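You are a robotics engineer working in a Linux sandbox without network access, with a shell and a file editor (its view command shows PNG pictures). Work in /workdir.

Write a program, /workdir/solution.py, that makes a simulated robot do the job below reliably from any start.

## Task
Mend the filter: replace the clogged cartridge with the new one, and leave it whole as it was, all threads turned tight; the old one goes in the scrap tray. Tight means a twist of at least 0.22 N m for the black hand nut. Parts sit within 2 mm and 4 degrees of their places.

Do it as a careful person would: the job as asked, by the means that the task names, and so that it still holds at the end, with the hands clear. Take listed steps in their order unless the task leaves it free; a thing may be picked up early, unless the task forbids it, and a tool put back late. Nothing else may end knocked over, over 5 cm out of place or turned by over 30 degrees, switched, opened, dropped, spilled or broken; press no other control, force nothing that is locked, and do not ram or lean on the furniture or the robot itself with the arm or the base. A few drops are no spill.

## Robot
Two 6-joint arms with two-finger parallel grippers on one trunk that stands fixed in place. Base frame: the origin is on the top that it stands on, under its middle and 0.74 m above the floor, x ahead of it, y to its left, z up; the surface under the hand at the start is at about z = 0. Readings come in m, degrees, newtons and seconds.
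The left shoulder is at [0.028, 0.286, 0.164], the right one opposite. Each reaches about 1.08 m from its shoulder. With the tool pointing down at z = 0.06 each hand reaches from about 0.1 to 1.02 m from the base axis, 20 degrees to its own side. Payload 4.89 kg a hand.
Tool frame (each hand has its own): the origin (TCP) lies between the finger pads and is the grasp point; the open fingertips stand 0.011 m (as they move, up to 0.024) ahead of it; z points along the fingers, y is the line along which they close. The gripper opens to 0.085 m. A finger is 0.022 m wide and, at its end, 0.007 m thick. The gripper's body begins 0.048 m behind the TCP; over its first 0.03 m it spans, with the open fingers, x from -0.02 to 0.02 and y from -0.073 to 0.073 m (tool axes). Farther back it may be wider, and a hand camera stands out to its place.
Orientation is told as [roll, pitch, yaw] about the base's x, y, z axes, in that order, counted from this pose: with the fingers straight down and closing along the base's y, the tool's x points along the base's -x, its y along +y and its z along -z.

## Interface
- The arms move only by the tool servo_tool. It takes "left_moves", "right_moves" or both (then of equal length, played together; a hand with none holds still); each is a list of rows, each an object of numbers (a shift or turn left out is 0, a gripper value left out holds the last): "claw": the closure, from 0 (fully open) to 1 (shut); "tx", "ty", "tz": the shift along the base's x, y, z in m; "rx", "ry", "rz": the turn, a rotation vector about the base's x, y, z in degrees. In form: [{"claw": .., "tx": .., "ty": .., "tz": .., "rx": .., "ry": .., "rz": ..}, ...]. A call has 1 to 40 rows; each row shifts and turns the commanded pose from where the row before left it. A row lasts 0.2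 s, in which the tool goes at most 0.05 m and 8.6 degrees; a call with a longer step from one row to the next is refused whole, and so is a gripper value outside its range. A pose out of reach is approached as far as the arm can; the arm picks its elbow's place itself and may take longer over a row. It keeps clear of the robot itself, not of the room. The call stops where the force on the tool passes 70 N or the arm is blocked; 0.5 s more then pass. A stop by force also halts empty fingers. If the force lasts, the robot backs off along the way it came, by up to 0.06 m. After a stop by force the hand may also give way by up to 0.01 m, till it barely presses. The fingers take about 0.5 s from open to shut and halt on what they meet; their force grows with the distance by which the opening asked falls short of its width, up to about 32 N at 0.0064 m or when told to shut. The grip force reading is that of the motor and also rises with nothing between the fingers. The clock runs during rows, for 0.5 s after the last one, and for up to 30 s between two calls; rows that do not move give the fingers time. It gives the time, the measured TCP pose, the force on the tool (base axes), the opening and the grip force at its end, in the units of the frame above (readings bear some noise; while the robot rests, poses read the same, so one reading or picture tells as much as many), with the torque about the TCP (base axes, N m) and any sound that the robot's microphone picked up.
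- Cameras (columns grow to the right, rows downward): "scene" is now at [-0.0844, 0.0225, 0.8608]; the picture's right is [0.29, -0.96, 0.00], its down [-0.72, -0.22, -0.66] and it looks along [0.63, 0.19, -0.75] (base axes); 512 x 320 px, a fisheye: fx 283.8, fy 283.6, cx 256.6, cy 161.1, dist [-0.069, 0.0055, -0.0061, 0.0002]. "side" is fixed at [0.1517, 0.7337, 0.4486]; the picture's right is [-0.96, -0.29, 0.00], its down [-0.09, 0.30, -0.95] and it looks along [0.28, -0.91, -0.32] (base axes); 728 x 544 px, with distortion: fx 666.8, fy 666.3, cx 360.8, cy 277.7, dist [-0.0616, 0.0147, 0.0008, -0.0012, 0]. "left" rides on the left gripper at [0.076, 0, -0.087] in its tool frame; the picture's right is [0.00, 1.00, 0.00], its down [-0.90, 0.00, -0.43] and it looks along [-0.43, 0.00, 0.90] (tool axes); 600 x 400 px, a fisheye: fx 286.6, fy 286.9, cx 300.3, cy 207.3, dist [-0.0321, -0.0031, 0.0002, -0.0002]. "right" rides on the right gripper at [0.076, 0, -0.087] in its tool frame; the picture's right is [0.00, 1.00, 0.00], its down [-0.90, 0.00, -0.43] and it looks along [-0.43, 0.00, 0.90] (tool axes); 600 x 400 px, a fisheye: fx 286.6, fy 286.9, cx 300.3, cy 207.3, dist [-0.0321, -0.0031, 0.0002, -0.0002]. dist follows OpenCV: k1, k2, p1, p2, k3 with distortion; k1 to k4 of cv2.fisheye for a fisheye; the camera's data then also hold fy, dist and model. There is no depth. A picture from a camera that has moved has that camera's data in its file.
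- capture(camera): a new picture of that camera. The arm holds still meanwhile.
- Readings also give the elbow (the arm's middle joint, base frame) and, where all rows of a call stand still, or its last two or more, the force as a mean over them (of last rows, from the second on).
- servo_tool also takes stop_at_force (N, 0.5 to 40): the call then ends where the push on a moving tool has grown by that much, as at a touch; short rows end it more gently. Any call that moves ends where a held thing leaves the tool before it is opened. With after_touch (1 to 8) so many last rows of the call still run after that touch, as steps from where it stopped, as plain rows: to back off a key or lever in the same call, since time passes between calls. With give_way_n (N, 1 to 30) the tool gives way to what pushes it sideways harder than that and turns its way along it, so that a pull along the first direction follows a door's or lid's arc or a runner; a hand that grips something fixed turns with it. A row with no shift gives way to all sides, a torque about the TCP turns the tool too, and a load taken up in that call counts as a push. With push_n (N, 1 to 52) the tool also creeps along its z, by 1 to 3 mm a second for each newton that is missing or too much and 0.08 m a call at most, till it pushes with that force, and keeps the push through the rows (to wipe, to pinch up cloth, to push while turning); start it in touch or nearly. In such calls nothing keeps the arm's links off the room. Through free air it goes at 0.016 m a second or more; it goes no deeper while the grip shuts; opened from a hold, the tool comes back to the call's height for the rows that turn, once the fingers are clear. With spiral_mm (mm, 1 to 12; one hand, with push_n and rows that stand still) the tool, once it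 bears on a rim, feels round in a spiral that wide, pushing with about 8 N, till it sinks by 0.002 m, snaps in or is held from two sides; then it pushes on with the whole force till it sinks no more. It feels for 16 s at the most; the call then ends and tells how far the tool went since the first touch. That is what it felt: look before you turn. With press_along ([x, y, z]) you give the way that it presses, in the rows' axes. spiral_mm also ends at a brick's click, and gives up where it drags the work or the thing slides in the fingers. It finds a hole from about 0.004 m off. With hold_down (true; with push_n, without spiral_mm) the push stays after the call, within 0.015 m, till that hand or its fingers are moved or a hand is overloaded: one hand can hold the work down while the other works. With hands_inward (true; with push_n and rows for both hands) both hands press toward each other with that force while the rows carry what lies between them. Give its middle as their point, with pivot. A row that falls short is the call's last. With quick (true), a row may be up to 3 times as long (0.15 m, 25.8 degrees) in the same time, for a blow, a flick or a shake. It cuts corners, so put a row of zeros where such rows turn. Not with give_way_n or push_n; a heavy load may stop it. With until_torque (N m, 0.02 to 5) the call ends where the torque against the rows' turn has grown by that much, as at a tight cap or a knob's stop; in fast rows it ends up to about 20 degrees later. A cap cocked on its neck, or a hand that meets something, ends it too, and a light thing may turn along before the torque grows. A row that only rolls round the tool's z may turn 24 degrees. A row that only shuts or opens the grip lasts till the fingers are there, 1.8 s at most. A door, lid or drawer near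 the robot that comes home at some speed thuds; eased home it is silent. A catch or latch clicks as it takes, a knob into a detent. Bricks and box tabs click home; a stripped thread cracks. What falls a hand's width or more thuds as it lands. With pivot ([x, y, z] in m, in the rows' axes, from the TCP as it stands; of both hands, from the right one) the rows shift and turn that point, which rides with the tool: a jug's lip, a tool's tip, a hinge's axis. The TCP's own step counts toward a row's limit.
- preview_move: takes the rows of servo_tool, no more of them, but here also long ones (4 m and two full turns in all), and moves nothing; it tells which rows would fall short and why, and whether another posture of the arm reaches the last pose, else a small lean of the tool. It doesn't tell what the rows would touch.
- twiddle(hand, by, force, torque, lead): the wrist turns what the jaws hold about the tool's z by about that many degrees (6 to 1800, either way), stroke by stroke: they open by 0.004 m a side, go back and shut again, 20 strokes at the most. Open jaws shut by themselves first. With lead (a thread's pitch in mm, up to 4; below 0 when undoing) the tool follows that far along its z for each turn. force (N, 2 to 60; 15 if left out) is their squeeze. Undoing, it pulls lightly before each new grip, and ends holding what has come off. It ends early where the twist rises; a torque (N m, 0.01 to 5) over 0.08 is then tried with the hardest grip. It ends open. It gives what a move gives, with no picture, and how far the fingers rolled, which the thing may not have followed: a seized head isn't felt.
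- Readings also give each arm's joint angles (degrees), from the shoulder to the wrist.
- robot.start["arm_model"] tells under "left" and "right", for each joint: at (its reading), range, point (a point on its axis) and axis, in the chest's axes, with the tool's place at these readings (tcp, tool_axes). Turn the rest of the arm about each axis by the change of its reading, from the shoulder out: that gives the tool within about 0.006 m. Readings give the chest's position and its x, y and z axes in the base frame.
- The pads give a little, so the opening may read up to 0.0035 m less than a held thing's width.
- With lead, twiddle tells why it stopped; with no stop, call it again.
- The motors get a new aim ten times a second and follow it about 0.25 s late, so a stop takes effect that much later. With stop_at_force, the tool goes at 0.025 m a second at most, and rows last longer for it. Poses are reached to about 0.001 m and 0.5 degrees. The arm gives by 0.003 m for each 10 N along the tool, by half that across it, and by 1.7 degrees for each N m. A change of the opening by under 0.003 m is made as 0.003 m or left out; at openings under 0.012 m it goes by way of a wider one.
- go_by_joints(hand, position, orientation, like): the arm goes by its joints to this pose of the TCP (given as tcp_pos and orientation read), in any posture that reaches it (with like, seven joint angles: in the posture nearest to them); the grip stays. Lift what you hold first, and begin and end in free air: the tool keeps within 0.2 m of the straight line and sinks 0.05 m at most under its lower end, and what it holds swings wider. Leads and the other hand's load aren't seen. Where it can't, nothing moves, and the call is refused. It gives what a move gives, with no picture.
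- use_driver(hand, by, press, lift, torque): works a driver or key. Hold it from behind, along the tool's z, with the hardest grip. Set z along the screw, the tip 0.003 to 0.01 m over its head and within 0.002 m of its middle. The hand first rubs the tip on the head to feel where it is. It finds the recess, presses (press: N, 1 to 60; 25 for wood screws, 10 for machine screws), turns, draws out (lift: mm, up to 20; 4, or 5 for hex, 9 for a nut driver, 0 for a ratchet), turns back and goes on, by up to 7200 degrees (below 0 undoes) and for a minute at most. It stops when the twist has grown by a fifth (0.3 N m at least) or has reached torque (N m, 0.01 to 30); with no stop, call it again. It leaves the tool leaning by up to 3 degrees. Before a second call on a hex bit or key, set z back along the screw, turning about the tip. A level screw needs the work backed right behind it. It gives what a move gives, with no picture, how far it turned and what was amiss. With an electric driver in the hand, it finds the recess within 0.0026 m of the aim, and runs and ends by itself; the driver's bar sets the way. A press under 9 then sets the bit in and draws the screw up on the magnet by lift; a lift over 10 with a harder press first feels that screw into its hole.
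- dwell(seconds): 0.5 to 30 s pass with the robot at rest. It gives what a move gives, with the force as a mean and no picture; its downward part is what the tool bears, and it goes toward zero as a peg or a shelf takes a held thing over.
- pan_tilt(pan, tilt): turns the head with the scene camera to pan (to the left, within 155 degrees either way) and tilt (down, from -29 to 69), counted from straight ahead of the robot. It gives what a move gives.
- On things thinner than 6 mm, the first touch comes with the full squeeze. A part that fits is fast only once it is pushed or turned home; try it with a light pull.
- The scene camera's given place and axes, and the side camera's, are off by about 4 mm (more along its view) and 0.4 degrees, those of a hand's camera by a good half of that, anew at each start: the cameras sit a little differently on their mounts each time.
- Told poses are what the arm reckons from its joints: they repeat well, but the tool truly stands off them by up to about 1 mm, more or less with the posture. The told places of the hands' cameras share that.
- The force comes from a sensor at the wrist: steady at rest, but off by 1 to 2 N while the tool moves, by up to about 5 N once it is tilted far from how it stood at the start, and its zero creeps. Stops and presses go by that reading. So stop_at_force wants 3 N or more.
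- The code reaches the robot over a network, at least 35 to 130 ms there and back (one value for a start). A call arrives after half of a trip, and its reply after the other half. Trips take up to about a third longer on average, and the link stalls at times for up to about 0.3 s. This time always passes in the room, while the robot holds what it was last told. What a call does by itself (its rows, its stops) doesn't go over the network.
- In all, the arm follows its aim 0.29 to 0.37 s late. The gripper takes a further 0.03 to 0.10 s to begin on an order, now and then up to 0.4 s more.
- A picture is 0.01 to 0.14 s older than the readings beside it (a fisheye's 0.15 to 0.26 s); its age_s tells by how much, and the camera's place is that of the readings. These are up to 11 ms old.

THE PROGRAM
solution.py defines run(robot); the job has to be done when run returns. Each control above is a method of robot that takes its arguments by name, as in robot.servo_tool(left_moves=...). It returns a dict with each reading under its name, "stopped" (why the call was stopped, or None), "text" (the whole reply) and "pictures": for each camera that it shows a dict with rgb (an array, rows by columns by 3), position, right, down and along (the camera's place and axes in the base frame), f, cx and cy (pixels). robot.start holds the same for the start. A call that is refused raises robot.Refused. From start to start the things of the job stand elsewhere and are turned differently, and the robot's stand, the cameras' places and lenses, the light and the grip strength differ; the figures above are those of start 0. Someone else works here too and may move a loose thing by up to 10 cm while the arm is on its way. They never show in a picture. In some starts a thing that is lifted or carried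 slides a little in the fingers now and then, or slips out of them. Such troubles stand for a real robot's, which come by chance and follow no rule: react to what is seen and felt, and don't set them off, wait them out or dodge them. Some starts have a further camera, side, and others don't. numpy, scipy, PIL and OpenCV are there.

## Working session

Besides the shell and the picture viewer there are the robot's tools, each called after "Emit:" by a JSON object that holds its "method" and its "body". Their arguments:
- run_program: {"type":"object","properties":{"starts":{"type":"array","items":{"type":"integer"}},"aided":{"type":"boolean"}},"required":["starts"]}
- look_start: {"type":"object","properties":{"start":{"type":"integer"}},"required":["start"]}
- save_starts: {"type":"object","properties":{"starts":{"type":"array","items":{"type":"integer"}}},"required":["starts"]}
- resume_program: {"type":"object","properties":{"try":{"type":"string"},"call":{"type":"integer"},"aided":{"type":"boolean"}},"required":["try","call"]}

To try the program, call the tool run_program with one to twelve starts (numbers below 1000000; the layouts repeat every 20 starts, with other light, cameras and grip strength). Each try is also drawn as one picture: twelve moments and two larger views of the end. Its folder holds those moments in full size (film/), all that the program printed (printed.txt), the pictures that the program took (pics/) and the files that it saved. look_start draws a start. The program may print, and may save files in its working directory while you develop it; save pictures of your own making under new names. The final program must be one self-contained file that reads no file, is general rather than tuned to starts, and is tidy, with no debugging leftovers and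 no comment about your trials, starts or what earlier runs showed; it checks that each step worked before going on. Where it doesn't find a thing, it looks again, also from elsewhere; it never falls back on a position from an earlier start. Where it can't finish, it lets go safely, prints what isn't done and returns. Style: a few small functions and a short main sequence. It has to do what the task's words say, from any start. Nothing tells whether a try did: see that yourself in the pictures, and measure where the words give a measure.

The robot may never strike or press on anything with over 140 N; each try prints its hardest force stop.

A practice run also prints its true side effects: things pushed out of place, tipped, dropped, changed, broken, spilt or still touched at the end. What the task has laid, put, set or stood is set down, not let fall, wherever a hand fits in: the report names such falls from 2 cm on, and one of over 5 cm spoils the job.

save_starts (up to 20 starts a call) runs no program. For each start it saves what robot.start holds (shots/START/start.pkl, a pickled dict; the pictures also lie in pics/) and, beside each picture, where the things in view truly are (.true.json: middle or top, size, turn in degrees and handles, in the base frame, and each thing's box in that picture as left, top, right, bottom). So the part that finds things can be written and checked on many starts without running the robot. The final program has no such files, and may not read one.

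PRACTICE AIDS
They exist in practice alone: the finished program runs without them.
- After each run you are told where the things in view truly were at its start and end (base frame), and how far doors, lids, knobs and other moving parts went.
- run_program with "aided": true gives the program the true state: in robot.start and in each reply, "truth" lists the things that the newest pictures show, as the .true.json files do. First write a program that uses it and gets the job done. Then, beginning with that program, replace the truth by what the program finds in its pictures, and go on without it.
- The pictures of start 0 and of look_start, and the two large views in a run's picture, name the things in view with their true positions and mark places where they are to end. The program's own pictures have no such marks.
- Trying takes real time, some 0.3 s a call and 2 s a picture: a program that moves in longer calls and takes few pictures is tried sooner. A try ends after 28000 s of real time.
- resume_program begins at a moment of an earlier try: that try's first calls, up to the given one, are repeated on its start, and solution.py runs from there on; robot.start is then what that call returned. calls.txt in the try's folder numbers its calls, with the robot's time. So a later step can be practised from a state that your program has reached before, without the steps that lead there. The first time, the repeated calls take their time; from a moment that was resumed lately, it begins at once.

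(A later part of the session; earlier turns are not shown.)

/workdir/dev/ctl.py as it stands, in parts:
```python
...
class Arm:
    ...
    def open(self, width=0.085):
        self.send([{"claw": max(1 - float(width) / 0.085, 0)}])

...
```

View /workdir/runs/042_start3012/film.png

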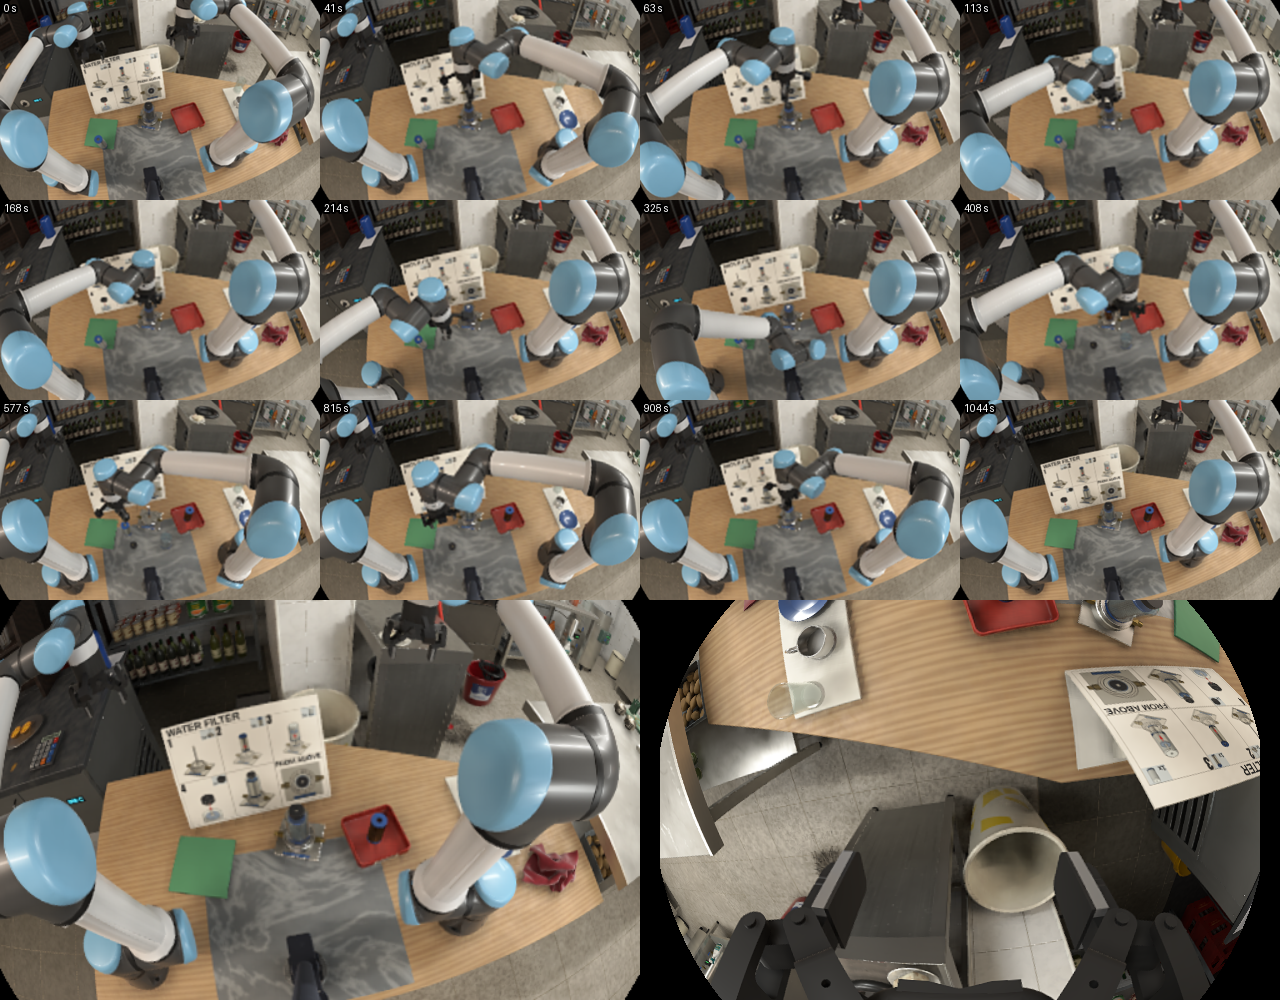

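```bash
cd /workdir && ls runs/042_start3012/pics | grep -v json | tail -8 && python3 - <<'EOF'
import glob
from PIL import Image
fs = sorted(f for f in glob.glob('runs/042_start3012/pics/*') if not f.endswith('json'))[-6:]
S = Image.new('RGB', (1800, 800))
for i, f in enumerate(fs): S.paste(Image.open(f).convert('RGB').resize((600, 400)), (i % 3 * 600, i // 3 * 400))
S.save('/tmp/end3012.png')
EOF
```

```text
503_right.png
507_right.png
511_right.png
513_right.png
522_right.png
572_right.png
593_right.png
596_right.png
```

View /tmp/end3012.png

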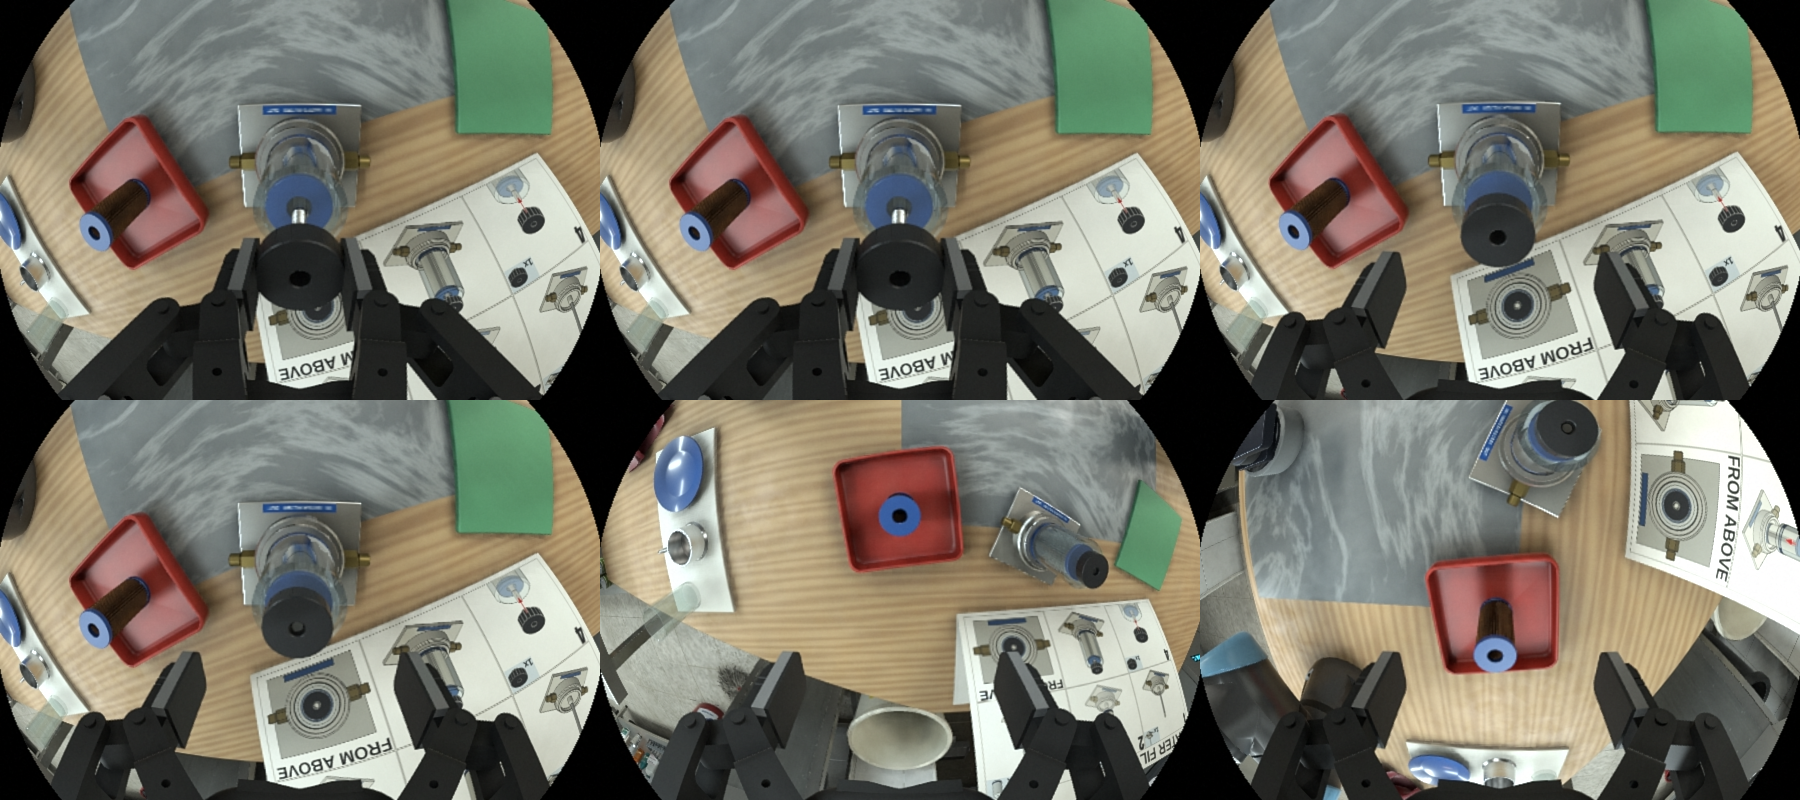

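Emit:
{"method": "run_program", "body": {"starts": [4000,4001,4002,4003,4004,4005,4006,4007,4008,4009]}}

```text
start 4000: the program ran to its end; ended at 774 s after 385 calls; force stops 0; side effects: none; picture: runs/043_start4000/film.png
truly, at the start (base frame, m): water filter head middle [0.34, -0.03, 0.076], turned -120.0 degrees; new cartridge middle [0.286, 0.186, 0.057], turned -109.0 degrees; clear filter bell middle [0.34, -0.03, 0.083], turned -120.0 degrees; black hand nut middle [0.34, -0.03, 0.144], turned -120.0 degrees; clogged cartridge middle [0.34, -0.03, 0.079], turned -120.0 degrees; scrap tray top [0.304, -0.216, 0.003], turned -91.0 degrees; water filter leaflet middle [0.565, 0.012, 0.133], turned -92.0 degrees; small green board middle [0.297, 0.189, 0.005], turned -97.0 degrees; tall coffee glass middle [0.435, -0.62, 0.066], turned -90.0 degrees
truly, at the end (base frame, m): water filter head middle [0.34, -0.03, 0.076], turned -120.0 degrees; new cartridge middle [0.339, -0.03, 0.079], turned 158.0 degrees; clear filter bell middle [0.339, -0.03, 0.083], turned 29.0 degrees; black hand nut middle [0.34, -0.03, 0.145], turned -123.0 degrees; clogged cartridge middle [0.304, -0.215, 0.051], turned 149.0 degrees; scrap tray top [0.304, -0.216, 0.003], turned -91.0 degrees
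The nut took a twist of 0.34 N m.
The filter is mended.

start 4001: the program ran to its end; ended at 728 s after 372 calls; force stops 0; side effects: none; picture: runs/043_start4001/film.png
truly, at the start (base frame, m): water filter head middle [0.356, -0.036, 0.076], turned -138.0 degrees; new cartridge middle [0.271, 0.211, 0.057], turned -55.0 degrees; clear filter bell middle [0.356, -0.036, 0.083], turned -138.0 degrees; black hand nut middle [0.356, -0.036, 0.144], turned -138.0 degrees; clogged cartridge middle [0.356, -0.036, 0.079], turned -138.0 degrees; scrap tray top [0.312, -0.25, 0.003], turned -110.0 degrees; water filter leaflet middle [0.568, 0.058, 0.133], turned -91.0 degrees; small green board middle [0.313, 0.219, 0.005], turned -89.0 degrees
truly, at the end (base frame, m): water filter head middle [0.356, -0.036, 0.076], turned -138.0 degrees; new cartridge middle [0.356, -0.036, 0.079], turned -163.0 degrees; clear filter bell middle [0.356, -0.037, 0.083], turned -105.0 degrees; black hand nut middle [0.356, -0.036, 0.145], turned -137.0 degrees; clogged cartridge middle [0.314, -0.249, 0.051], turned 159.0 degrees; scrap tray top [0.312, -0.25, 0.003], turned -110.0 degrees
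Setback: the nut slipped out of the fingers.
The nut took a twist of 0.30 N m.
The filter is mended.

start 4002: the program ran to its end; ended at 722 s after 392 calls; force stops 0; side effects: none; picture: runs/043_start4002/film.png
truly, at the start (base frame, m): water filter head middle [0.236, -0.066, 0.076], turned -61.0 degrees; new cartridge middle [0.373, 0.081, 0.057], turned 47.0 degrees; clear filter bell middle [0.236, -0.066, 0.083], turned -61.0 degrees; black hand nut middle [0.236, -0.066, 0.144], turned -61.0 degrees; clogged cartridge middle [0.236, -0.066, 0.079], turned -61.0 degrees; scrap tray top [0.371, -0.302, 0.003], turned -63.0 degrees; water filter leaflet middle [0.614, 0.093, 0.133], turned -94.0 degrees; scrap tray middle [0.371, -0.302, 0.015], turned -63.0 degrees; small green board middle [0.34, 0.16, 0.005], turned -90.0 degrees
truly, at the end (base frame, m): water filter head middle [0.236, -0.066, 0.076], turned -61.0 degrees; new cartridge middle [0.236, -0.067, 0.079], turned 165.0 degrees; clear filter bell middle [0.236, -0.067, 0.083], turned 178.0 degrees; black hand nut middle [0.236, -0.066, 0.145], turned 126.0 degrees; clogged cartridge middle [0.37, -0.302, 0.051], turned -57.0 degrees; scrap tray top [0.371, -0.302, 0.003], turned -63.0 degrees; water filter leaflet middle [0.614, 0.093, 0.133], turned -94.0 degrees
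Setback: the nut has not yet shown that it is tight.
The nut took a twist of 0.32 N m.
The filter is mended.

start 4003: the program ran to its end; ended at 876 s after 473 calls; force stops 0; side effects: none; picture: runs/043_start4003/film.png
truly, at the start (base frame, m): water filter head middle [0.264, 0.037, 0.076], turned -87.0 degrees; new cartridge middle [0.32, 0.246, 0.057], turned -22.0 degrees; clear filter bell middle [0.264, 0.037, 0.083], turned -87.0 degrees; black hand nut middle [0.264, 0.037, 0.144], turned -87.0 degrees; clogged cartridge middle [0.264, 0.037, 0.079], turned -87.0 degrees; scrap tray top [0.323, -0.19, 0.003], turned -84.0 degrees; water filter leaflet middle [0.552, 0.1, 0.133], turned -93.0 degrees; scrap tray middle [0.323, -0.19, 0.015], turned -84.0 degrees
truly, at the end (base frame, m): water filter head middle [0.264, 0.037, 0.076], turned -86.0 degrees; new cartridge middle [0.264, 0.037, 0.079], turned -135.0 degrees; clear filter bell middle [0.264, 0.038, 0.083], turned 125.0 degrees; black hand nut middle [0.264, 0.037, 0.145], turned -27.0 degrees; clogged cartridge middle [0.321, -0.189, 0.051], turned -90.0 degrees; scrap tray top [0.323, -0.19, 0.003], turned -84.0 degrees; water filter leaflet middle [0.552, 0.1, 0.133], turned -93.0 degrees; tall coffee glass middle [0.435, -0.57, 0.066], turned -90.0 degrees
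Setback: the nut has not yet shown that it is tight.
Setback: the nut has not yet shown that it is tight.
The nut took a twist of 0.31 N m.
The filter is mended.

start 4004: the program ran to its end; ended at 706 s after 356 calls; force stops 0; side effects: none; picture: runs/043_start4004/film.png
truly, at the start (base frame, m): water filter head middle [0.208, -0.032, 0.076], turned -111.0 degrees; new cartridge middle [0.215, 0.195, 0.057], turned 139.0 degrees; clear filter bell middle [0.208, -0.032, 0.083], turned -111.0 degrees; black hand nut middle [0.208, -0.032, 0.144], turned -111.0 degrees; clogged cartridge middle [0.208, -0.032, 0.079], turned -111.0 degrees; scrap tray top [0.286, -0.22, 0.003], turned -103.0 degrees; water filter leaflet middle [0.551, 0.04, 0.133], turned -85.0 degrees; small green board middle [0.284, 0.218, 0.005], turned -75.0 degrees
truly, at the end (base frame, m): water filter head middle [0.208, -0.032, 0.076], turned -111.0 degrees; new cartridge middle [0.208, -0.032, 0.079], turned -32.0 degrees; clear filter bell middle [0.209, -0.031, 0.083], turned 76.0 degrees; black hand nut middle [0.208, -0.032, 0.145], turned 15.0 degrees; clogged cartridge middle [0.286, -0.219, 0.051], turned -90.0 degrees; scrap tray top [0.286, -0.22, 0.003], turned -103.0 degrees
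The nut took a twist of 0.33 N m.
The filter is mended.

start 4005: the program ran to its end; ended at 806 s after 410 calls; force stops 0; side effects: none; picture: runs/043_start4005/film.png
truly, at the start (base frame, m): water filter head middle [0.332, 0.096, 0.076], turned -83.0 degrees; new cartridge middle [0.141, 0.197, 0.021], turned -12.0 degrees; clear filter bell middle [0.332, 0.096, 0.083], turned -83.0 degrees; black hand nut middle [0.332, 0.096, 0.144], turned -83.0 degrees; clogged cartridge middle [0.332, 0.096, 0.079], turned -83.0 degrees; scrap tray top [0.345, -0.083, 0.003], turned -95.0 degrees; water filter leaflet middle [0.608, 0.137, 0.133], turned -92.0 degrees; scrap tray middle [0.345, -0.083, 0.015], turned -95.0 degrees; small green board middle [0.34, 0.31, 0.005], turned -90.0 degrees
truly, at the end (base frame, m): water filter head middle [0.332, 0.095, 0.076], turned -84.0 degrees; new cartridge middle [0.332, 0.094, 0.079], turned 13.0 degrees; clear filter bell middle [0.332, 0.095, 0.083], turned 105.0 degrees; black hand nut middle [0.332, 0.095, 0.145], turned -59.0 degrees; clogged cartridge middle [0.343, -0.081, 0.051], turned -90.0 degrees; scrap tray top [0.345, -0.083, 0.003], turned -95.0 degrees; tall coffee glass middle [0.485, -0.52, 0.066], turned -90.0 degrees; water filter leaflet middle [0.608, 0.137, 0.133], turned -92.0 degrees; glass holder middle [0.39, -0.497, 0.035], turned -90.0 degrees
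Setback: the bell slipped out of the fingers.
The nut took a twist of 0.31 N m.
The filter is mended.

start 4006: the program ran to its end; ended at 729 s after 390 calls; force stops 0; side effects: none; picture: runs/043_start4006/film.png
truly, at the start (base frame, m): water filter head middle [0.312, 0.042, 0.076], turned -126.0 degrees; new cartridge middle [0.314, 0.24, 0.057], turned -52.0 degrees; clear filter bell middle [0.312, 0.042, 0.083], turned -126.0 degrees; black hand nut middle [0.312, 0.042, 0.144], turned -126.0 degrees; clogged cartridge middle [0.312, 0.042, 0.079], turned -126.0 degrees; scrap tray top [0.351, -0.179, 0.003], turned -88.0 degrees; water filter leaflet middle [0.596, 0.123, 0.133], turned -82.0 degrees; scrap tray middle [0.351, -0.179, 0.015], turned -88.0 degrees; small green board middle [0.349, 0.256, 0.005], turned -77.0 degrees
truly, at the end (base frame, m): water filter head middle [0.312, 0.042, 0.076], turned -126.0 degrees; new cartridge middle [0.311, 0.042, 0.079], turned -177.0 degrees; clear filter bell middle [0.311, 0.042, 0.083], turned 29.0 degrees; black hand nut middle [0.312, 0.042, 0.145], turned -106.0 degrees; clogged cartridge middle [0.35, -0.178, 0.051], turned -126.0 degrees; scrap tray top [0.351, -0.179, 0.003], turned -88.0 degrees; water filter leaflet middle [0.596, 0.123, 0.133], turned -82.0 degrees; tall coffee glass middle [0.485, -0.57, 0.066], turned -90.0 degrees
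Setback: the nut has not yet shown that it is tight.
The nut took a twist of 0.33 N m.
The filter is mended.

start 4007: the program ran to its end; ended at 829 s after 448 calls; force stops 0; side effects: none; picture: runs/043_start4007/film.png
truly, at the start (base frame, m): water filter head middle [0.404, 0.003, 0.076], turned -107.0 degrees; new cartridge middle [0.39, 0.173, 0.057], turned 77.0 degrees; clear filter bell middle [0.404, 0.003, 0.083], turned -107.0 degrees; black hand nut middle [0.404, 0.003, 0.144], turned -107.0 degrees; clogged cartridge middle [0.404, 0.003, 0.079], turned -107.0 degrees; scrap tray top [0.338, -0.225, 0.003], turned -74.0 degrees; water filter leaflet middle [0.619, 0.046, 0.133], turned -88.0 degrees; scrap tray middle [0.338, -0.225, 0.015], turned -74.0 degrees; small green board middle [0.346, 0.213, 0.005], turned -97.0 degrees
truly, at the end (base frame, m): water filter head middle [0.404, 0.002, 0.076], turned -107.0 degrees; new cartridge middle [0.404, 0.003, 0.079], turned 119.0 degrees; clear filter bell middle [0.404, 0.002, 0.083], turned 72.0 degrees; black hand nut middle [0.404, 0.002, 0.145], turned -167.0 degrees; clogged cartridge middle [0.336, -0.224, 0.051], turned -90.0 degrees; scrap tray top [0.338, -0.225, 0.003], turned -74.0 degrees
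Setback: the nut has not yet shown that it is tight.
Setback: the nut has not yet shown that it is tight.
Setback: the nut has not yet shown that it is tight.
Setback: the nut has not yet shown that it is tight.
Setback: the nut has not yet shown that it is tight.
Setback: the nut has not yet shown that it is tight.
The nut took a twist of 0.33 N m.
The filter is mended.

start 4008: the program ran to its end; ended at 759 s after 408 calls; force stops 0; side effects: none; picture: runs/043_start4008/film.png
truly, at the start (base frame, m): water filter head middle [0.411, 0.025, 0.076], turned -123.0 degrees; new cartridge middle [0.248, 0.099, 0.021], turned -4.0 degrees; clear filter bell middle [0.411, 0.025, 0.083], turned -123.0 degrees; black hand nut middle [0.411, 0.025, 0.144], turned -123.0 degrees; clogged cartridge middle [0.411, 0.025, 0.079], turned -123.0 degrees; scrap tray top [0.37, -0.205, 0.003], turned -107.0 degrees; water filter leaflet middle [0.618, 0.138, 0.133], turned -92.0 degrees; scrap tray middle [0.37, -0.205, 0.015], turned -107.0 degrees; small green board middle [0.337, 0.252, 0.005], turned -96.0 degrees; tall coffee glass middle [0.485, -0.57, 0.066], turned -90.0 degrees; glass holder middle [0.39, -0.547, 0.035], turned -90.0 degrees
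truly, at the end (base frame, m): water filter head middle [0.411, 0.025, 0.076], turned -124.0 degrees; new cartridge middle [0.41, 0.025, 0.079], turned -18.0 degrees; clear filter bell middle [0.411, 0.024, 0.083], turned 57.0 degrees; black hand nut middle [0.411, 0.025, 0.145], turned 149.0 degrees; clogged cartridge middle [0.369, -0.204, 0.051], turned -121.0 degrees; scrap tray top [0.37, -0.205, 0.003], turned -107.0 degrees; water filter leaflet middle [0.618, 0.138, 0.133], turned -92.0 degrees; tall coffee glass middle [0.485, -0.57, 0.066], turned -90.0 degrees
The nut took a twist of 0.33 N m.
The filter is mended.

start 4009: the program ran to its end; ended at 1037 s after 543 calls; force stops 0; side effects: none; picture: runs/043_start4009/film.png
truly, at the start (base frame, m): water filter head middle [0.244, 0.007, 0.076], turned -104.0 degrees; new cartridge middle [0.329, 0.186, 0.057], turned -146.0 degrees; clear filter bell middle [0.244, 0.007, 0.083], turned -104.0 degrees; black hand nut middle [0.244, 0.007, 0.144], turned -104.0 degrees; clogged cartridge middle [0.244, 0.007, 0.079], turned -104.0 degrees; scrap tray top [0.312, -0.2, 0.003], turned -100.0 degrees; water filter leaflet middle [0.558, 0.093, 0.133], turned -85.0 degrees; tall coffee glass middle [0.435, -0.57, 0.066], turned -90.0 degrees; small green board middle [0.292, 0.229, 0.005], turned -88.0 degrees
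truly, at the end (base frame, m): water filter head middle [0.245, 0.006, 0.076], turned -105.0 degrees; new cartridge middle [0.245, 0.007, 0.079], turned 80.0 degrees; clear filter bell middle [0.245, 0.007, 0.083], turned -150.0 degrees; black hand nut middle [0.245, 0.006, 0.145], turned 67.0 degrees; clogged cartridge middle [0.311, -0.198, 0.051], turned -96.0 degrees; scrap tray top [0.312, -0.2, 0.003], turned -100.0 degrees; water filter leaflet middle [0.558, 0.093, 0.133], turned -85.0 degrees; tall coffee glass middle [0.435, -0.57, 0.066], turned -90.0 degrees
Setback: the bell slipped out of the fingers.
Setback: the bell slipped out of the fingers.
The nut took a twist of 0.31 N m.
The filter is mended.
```

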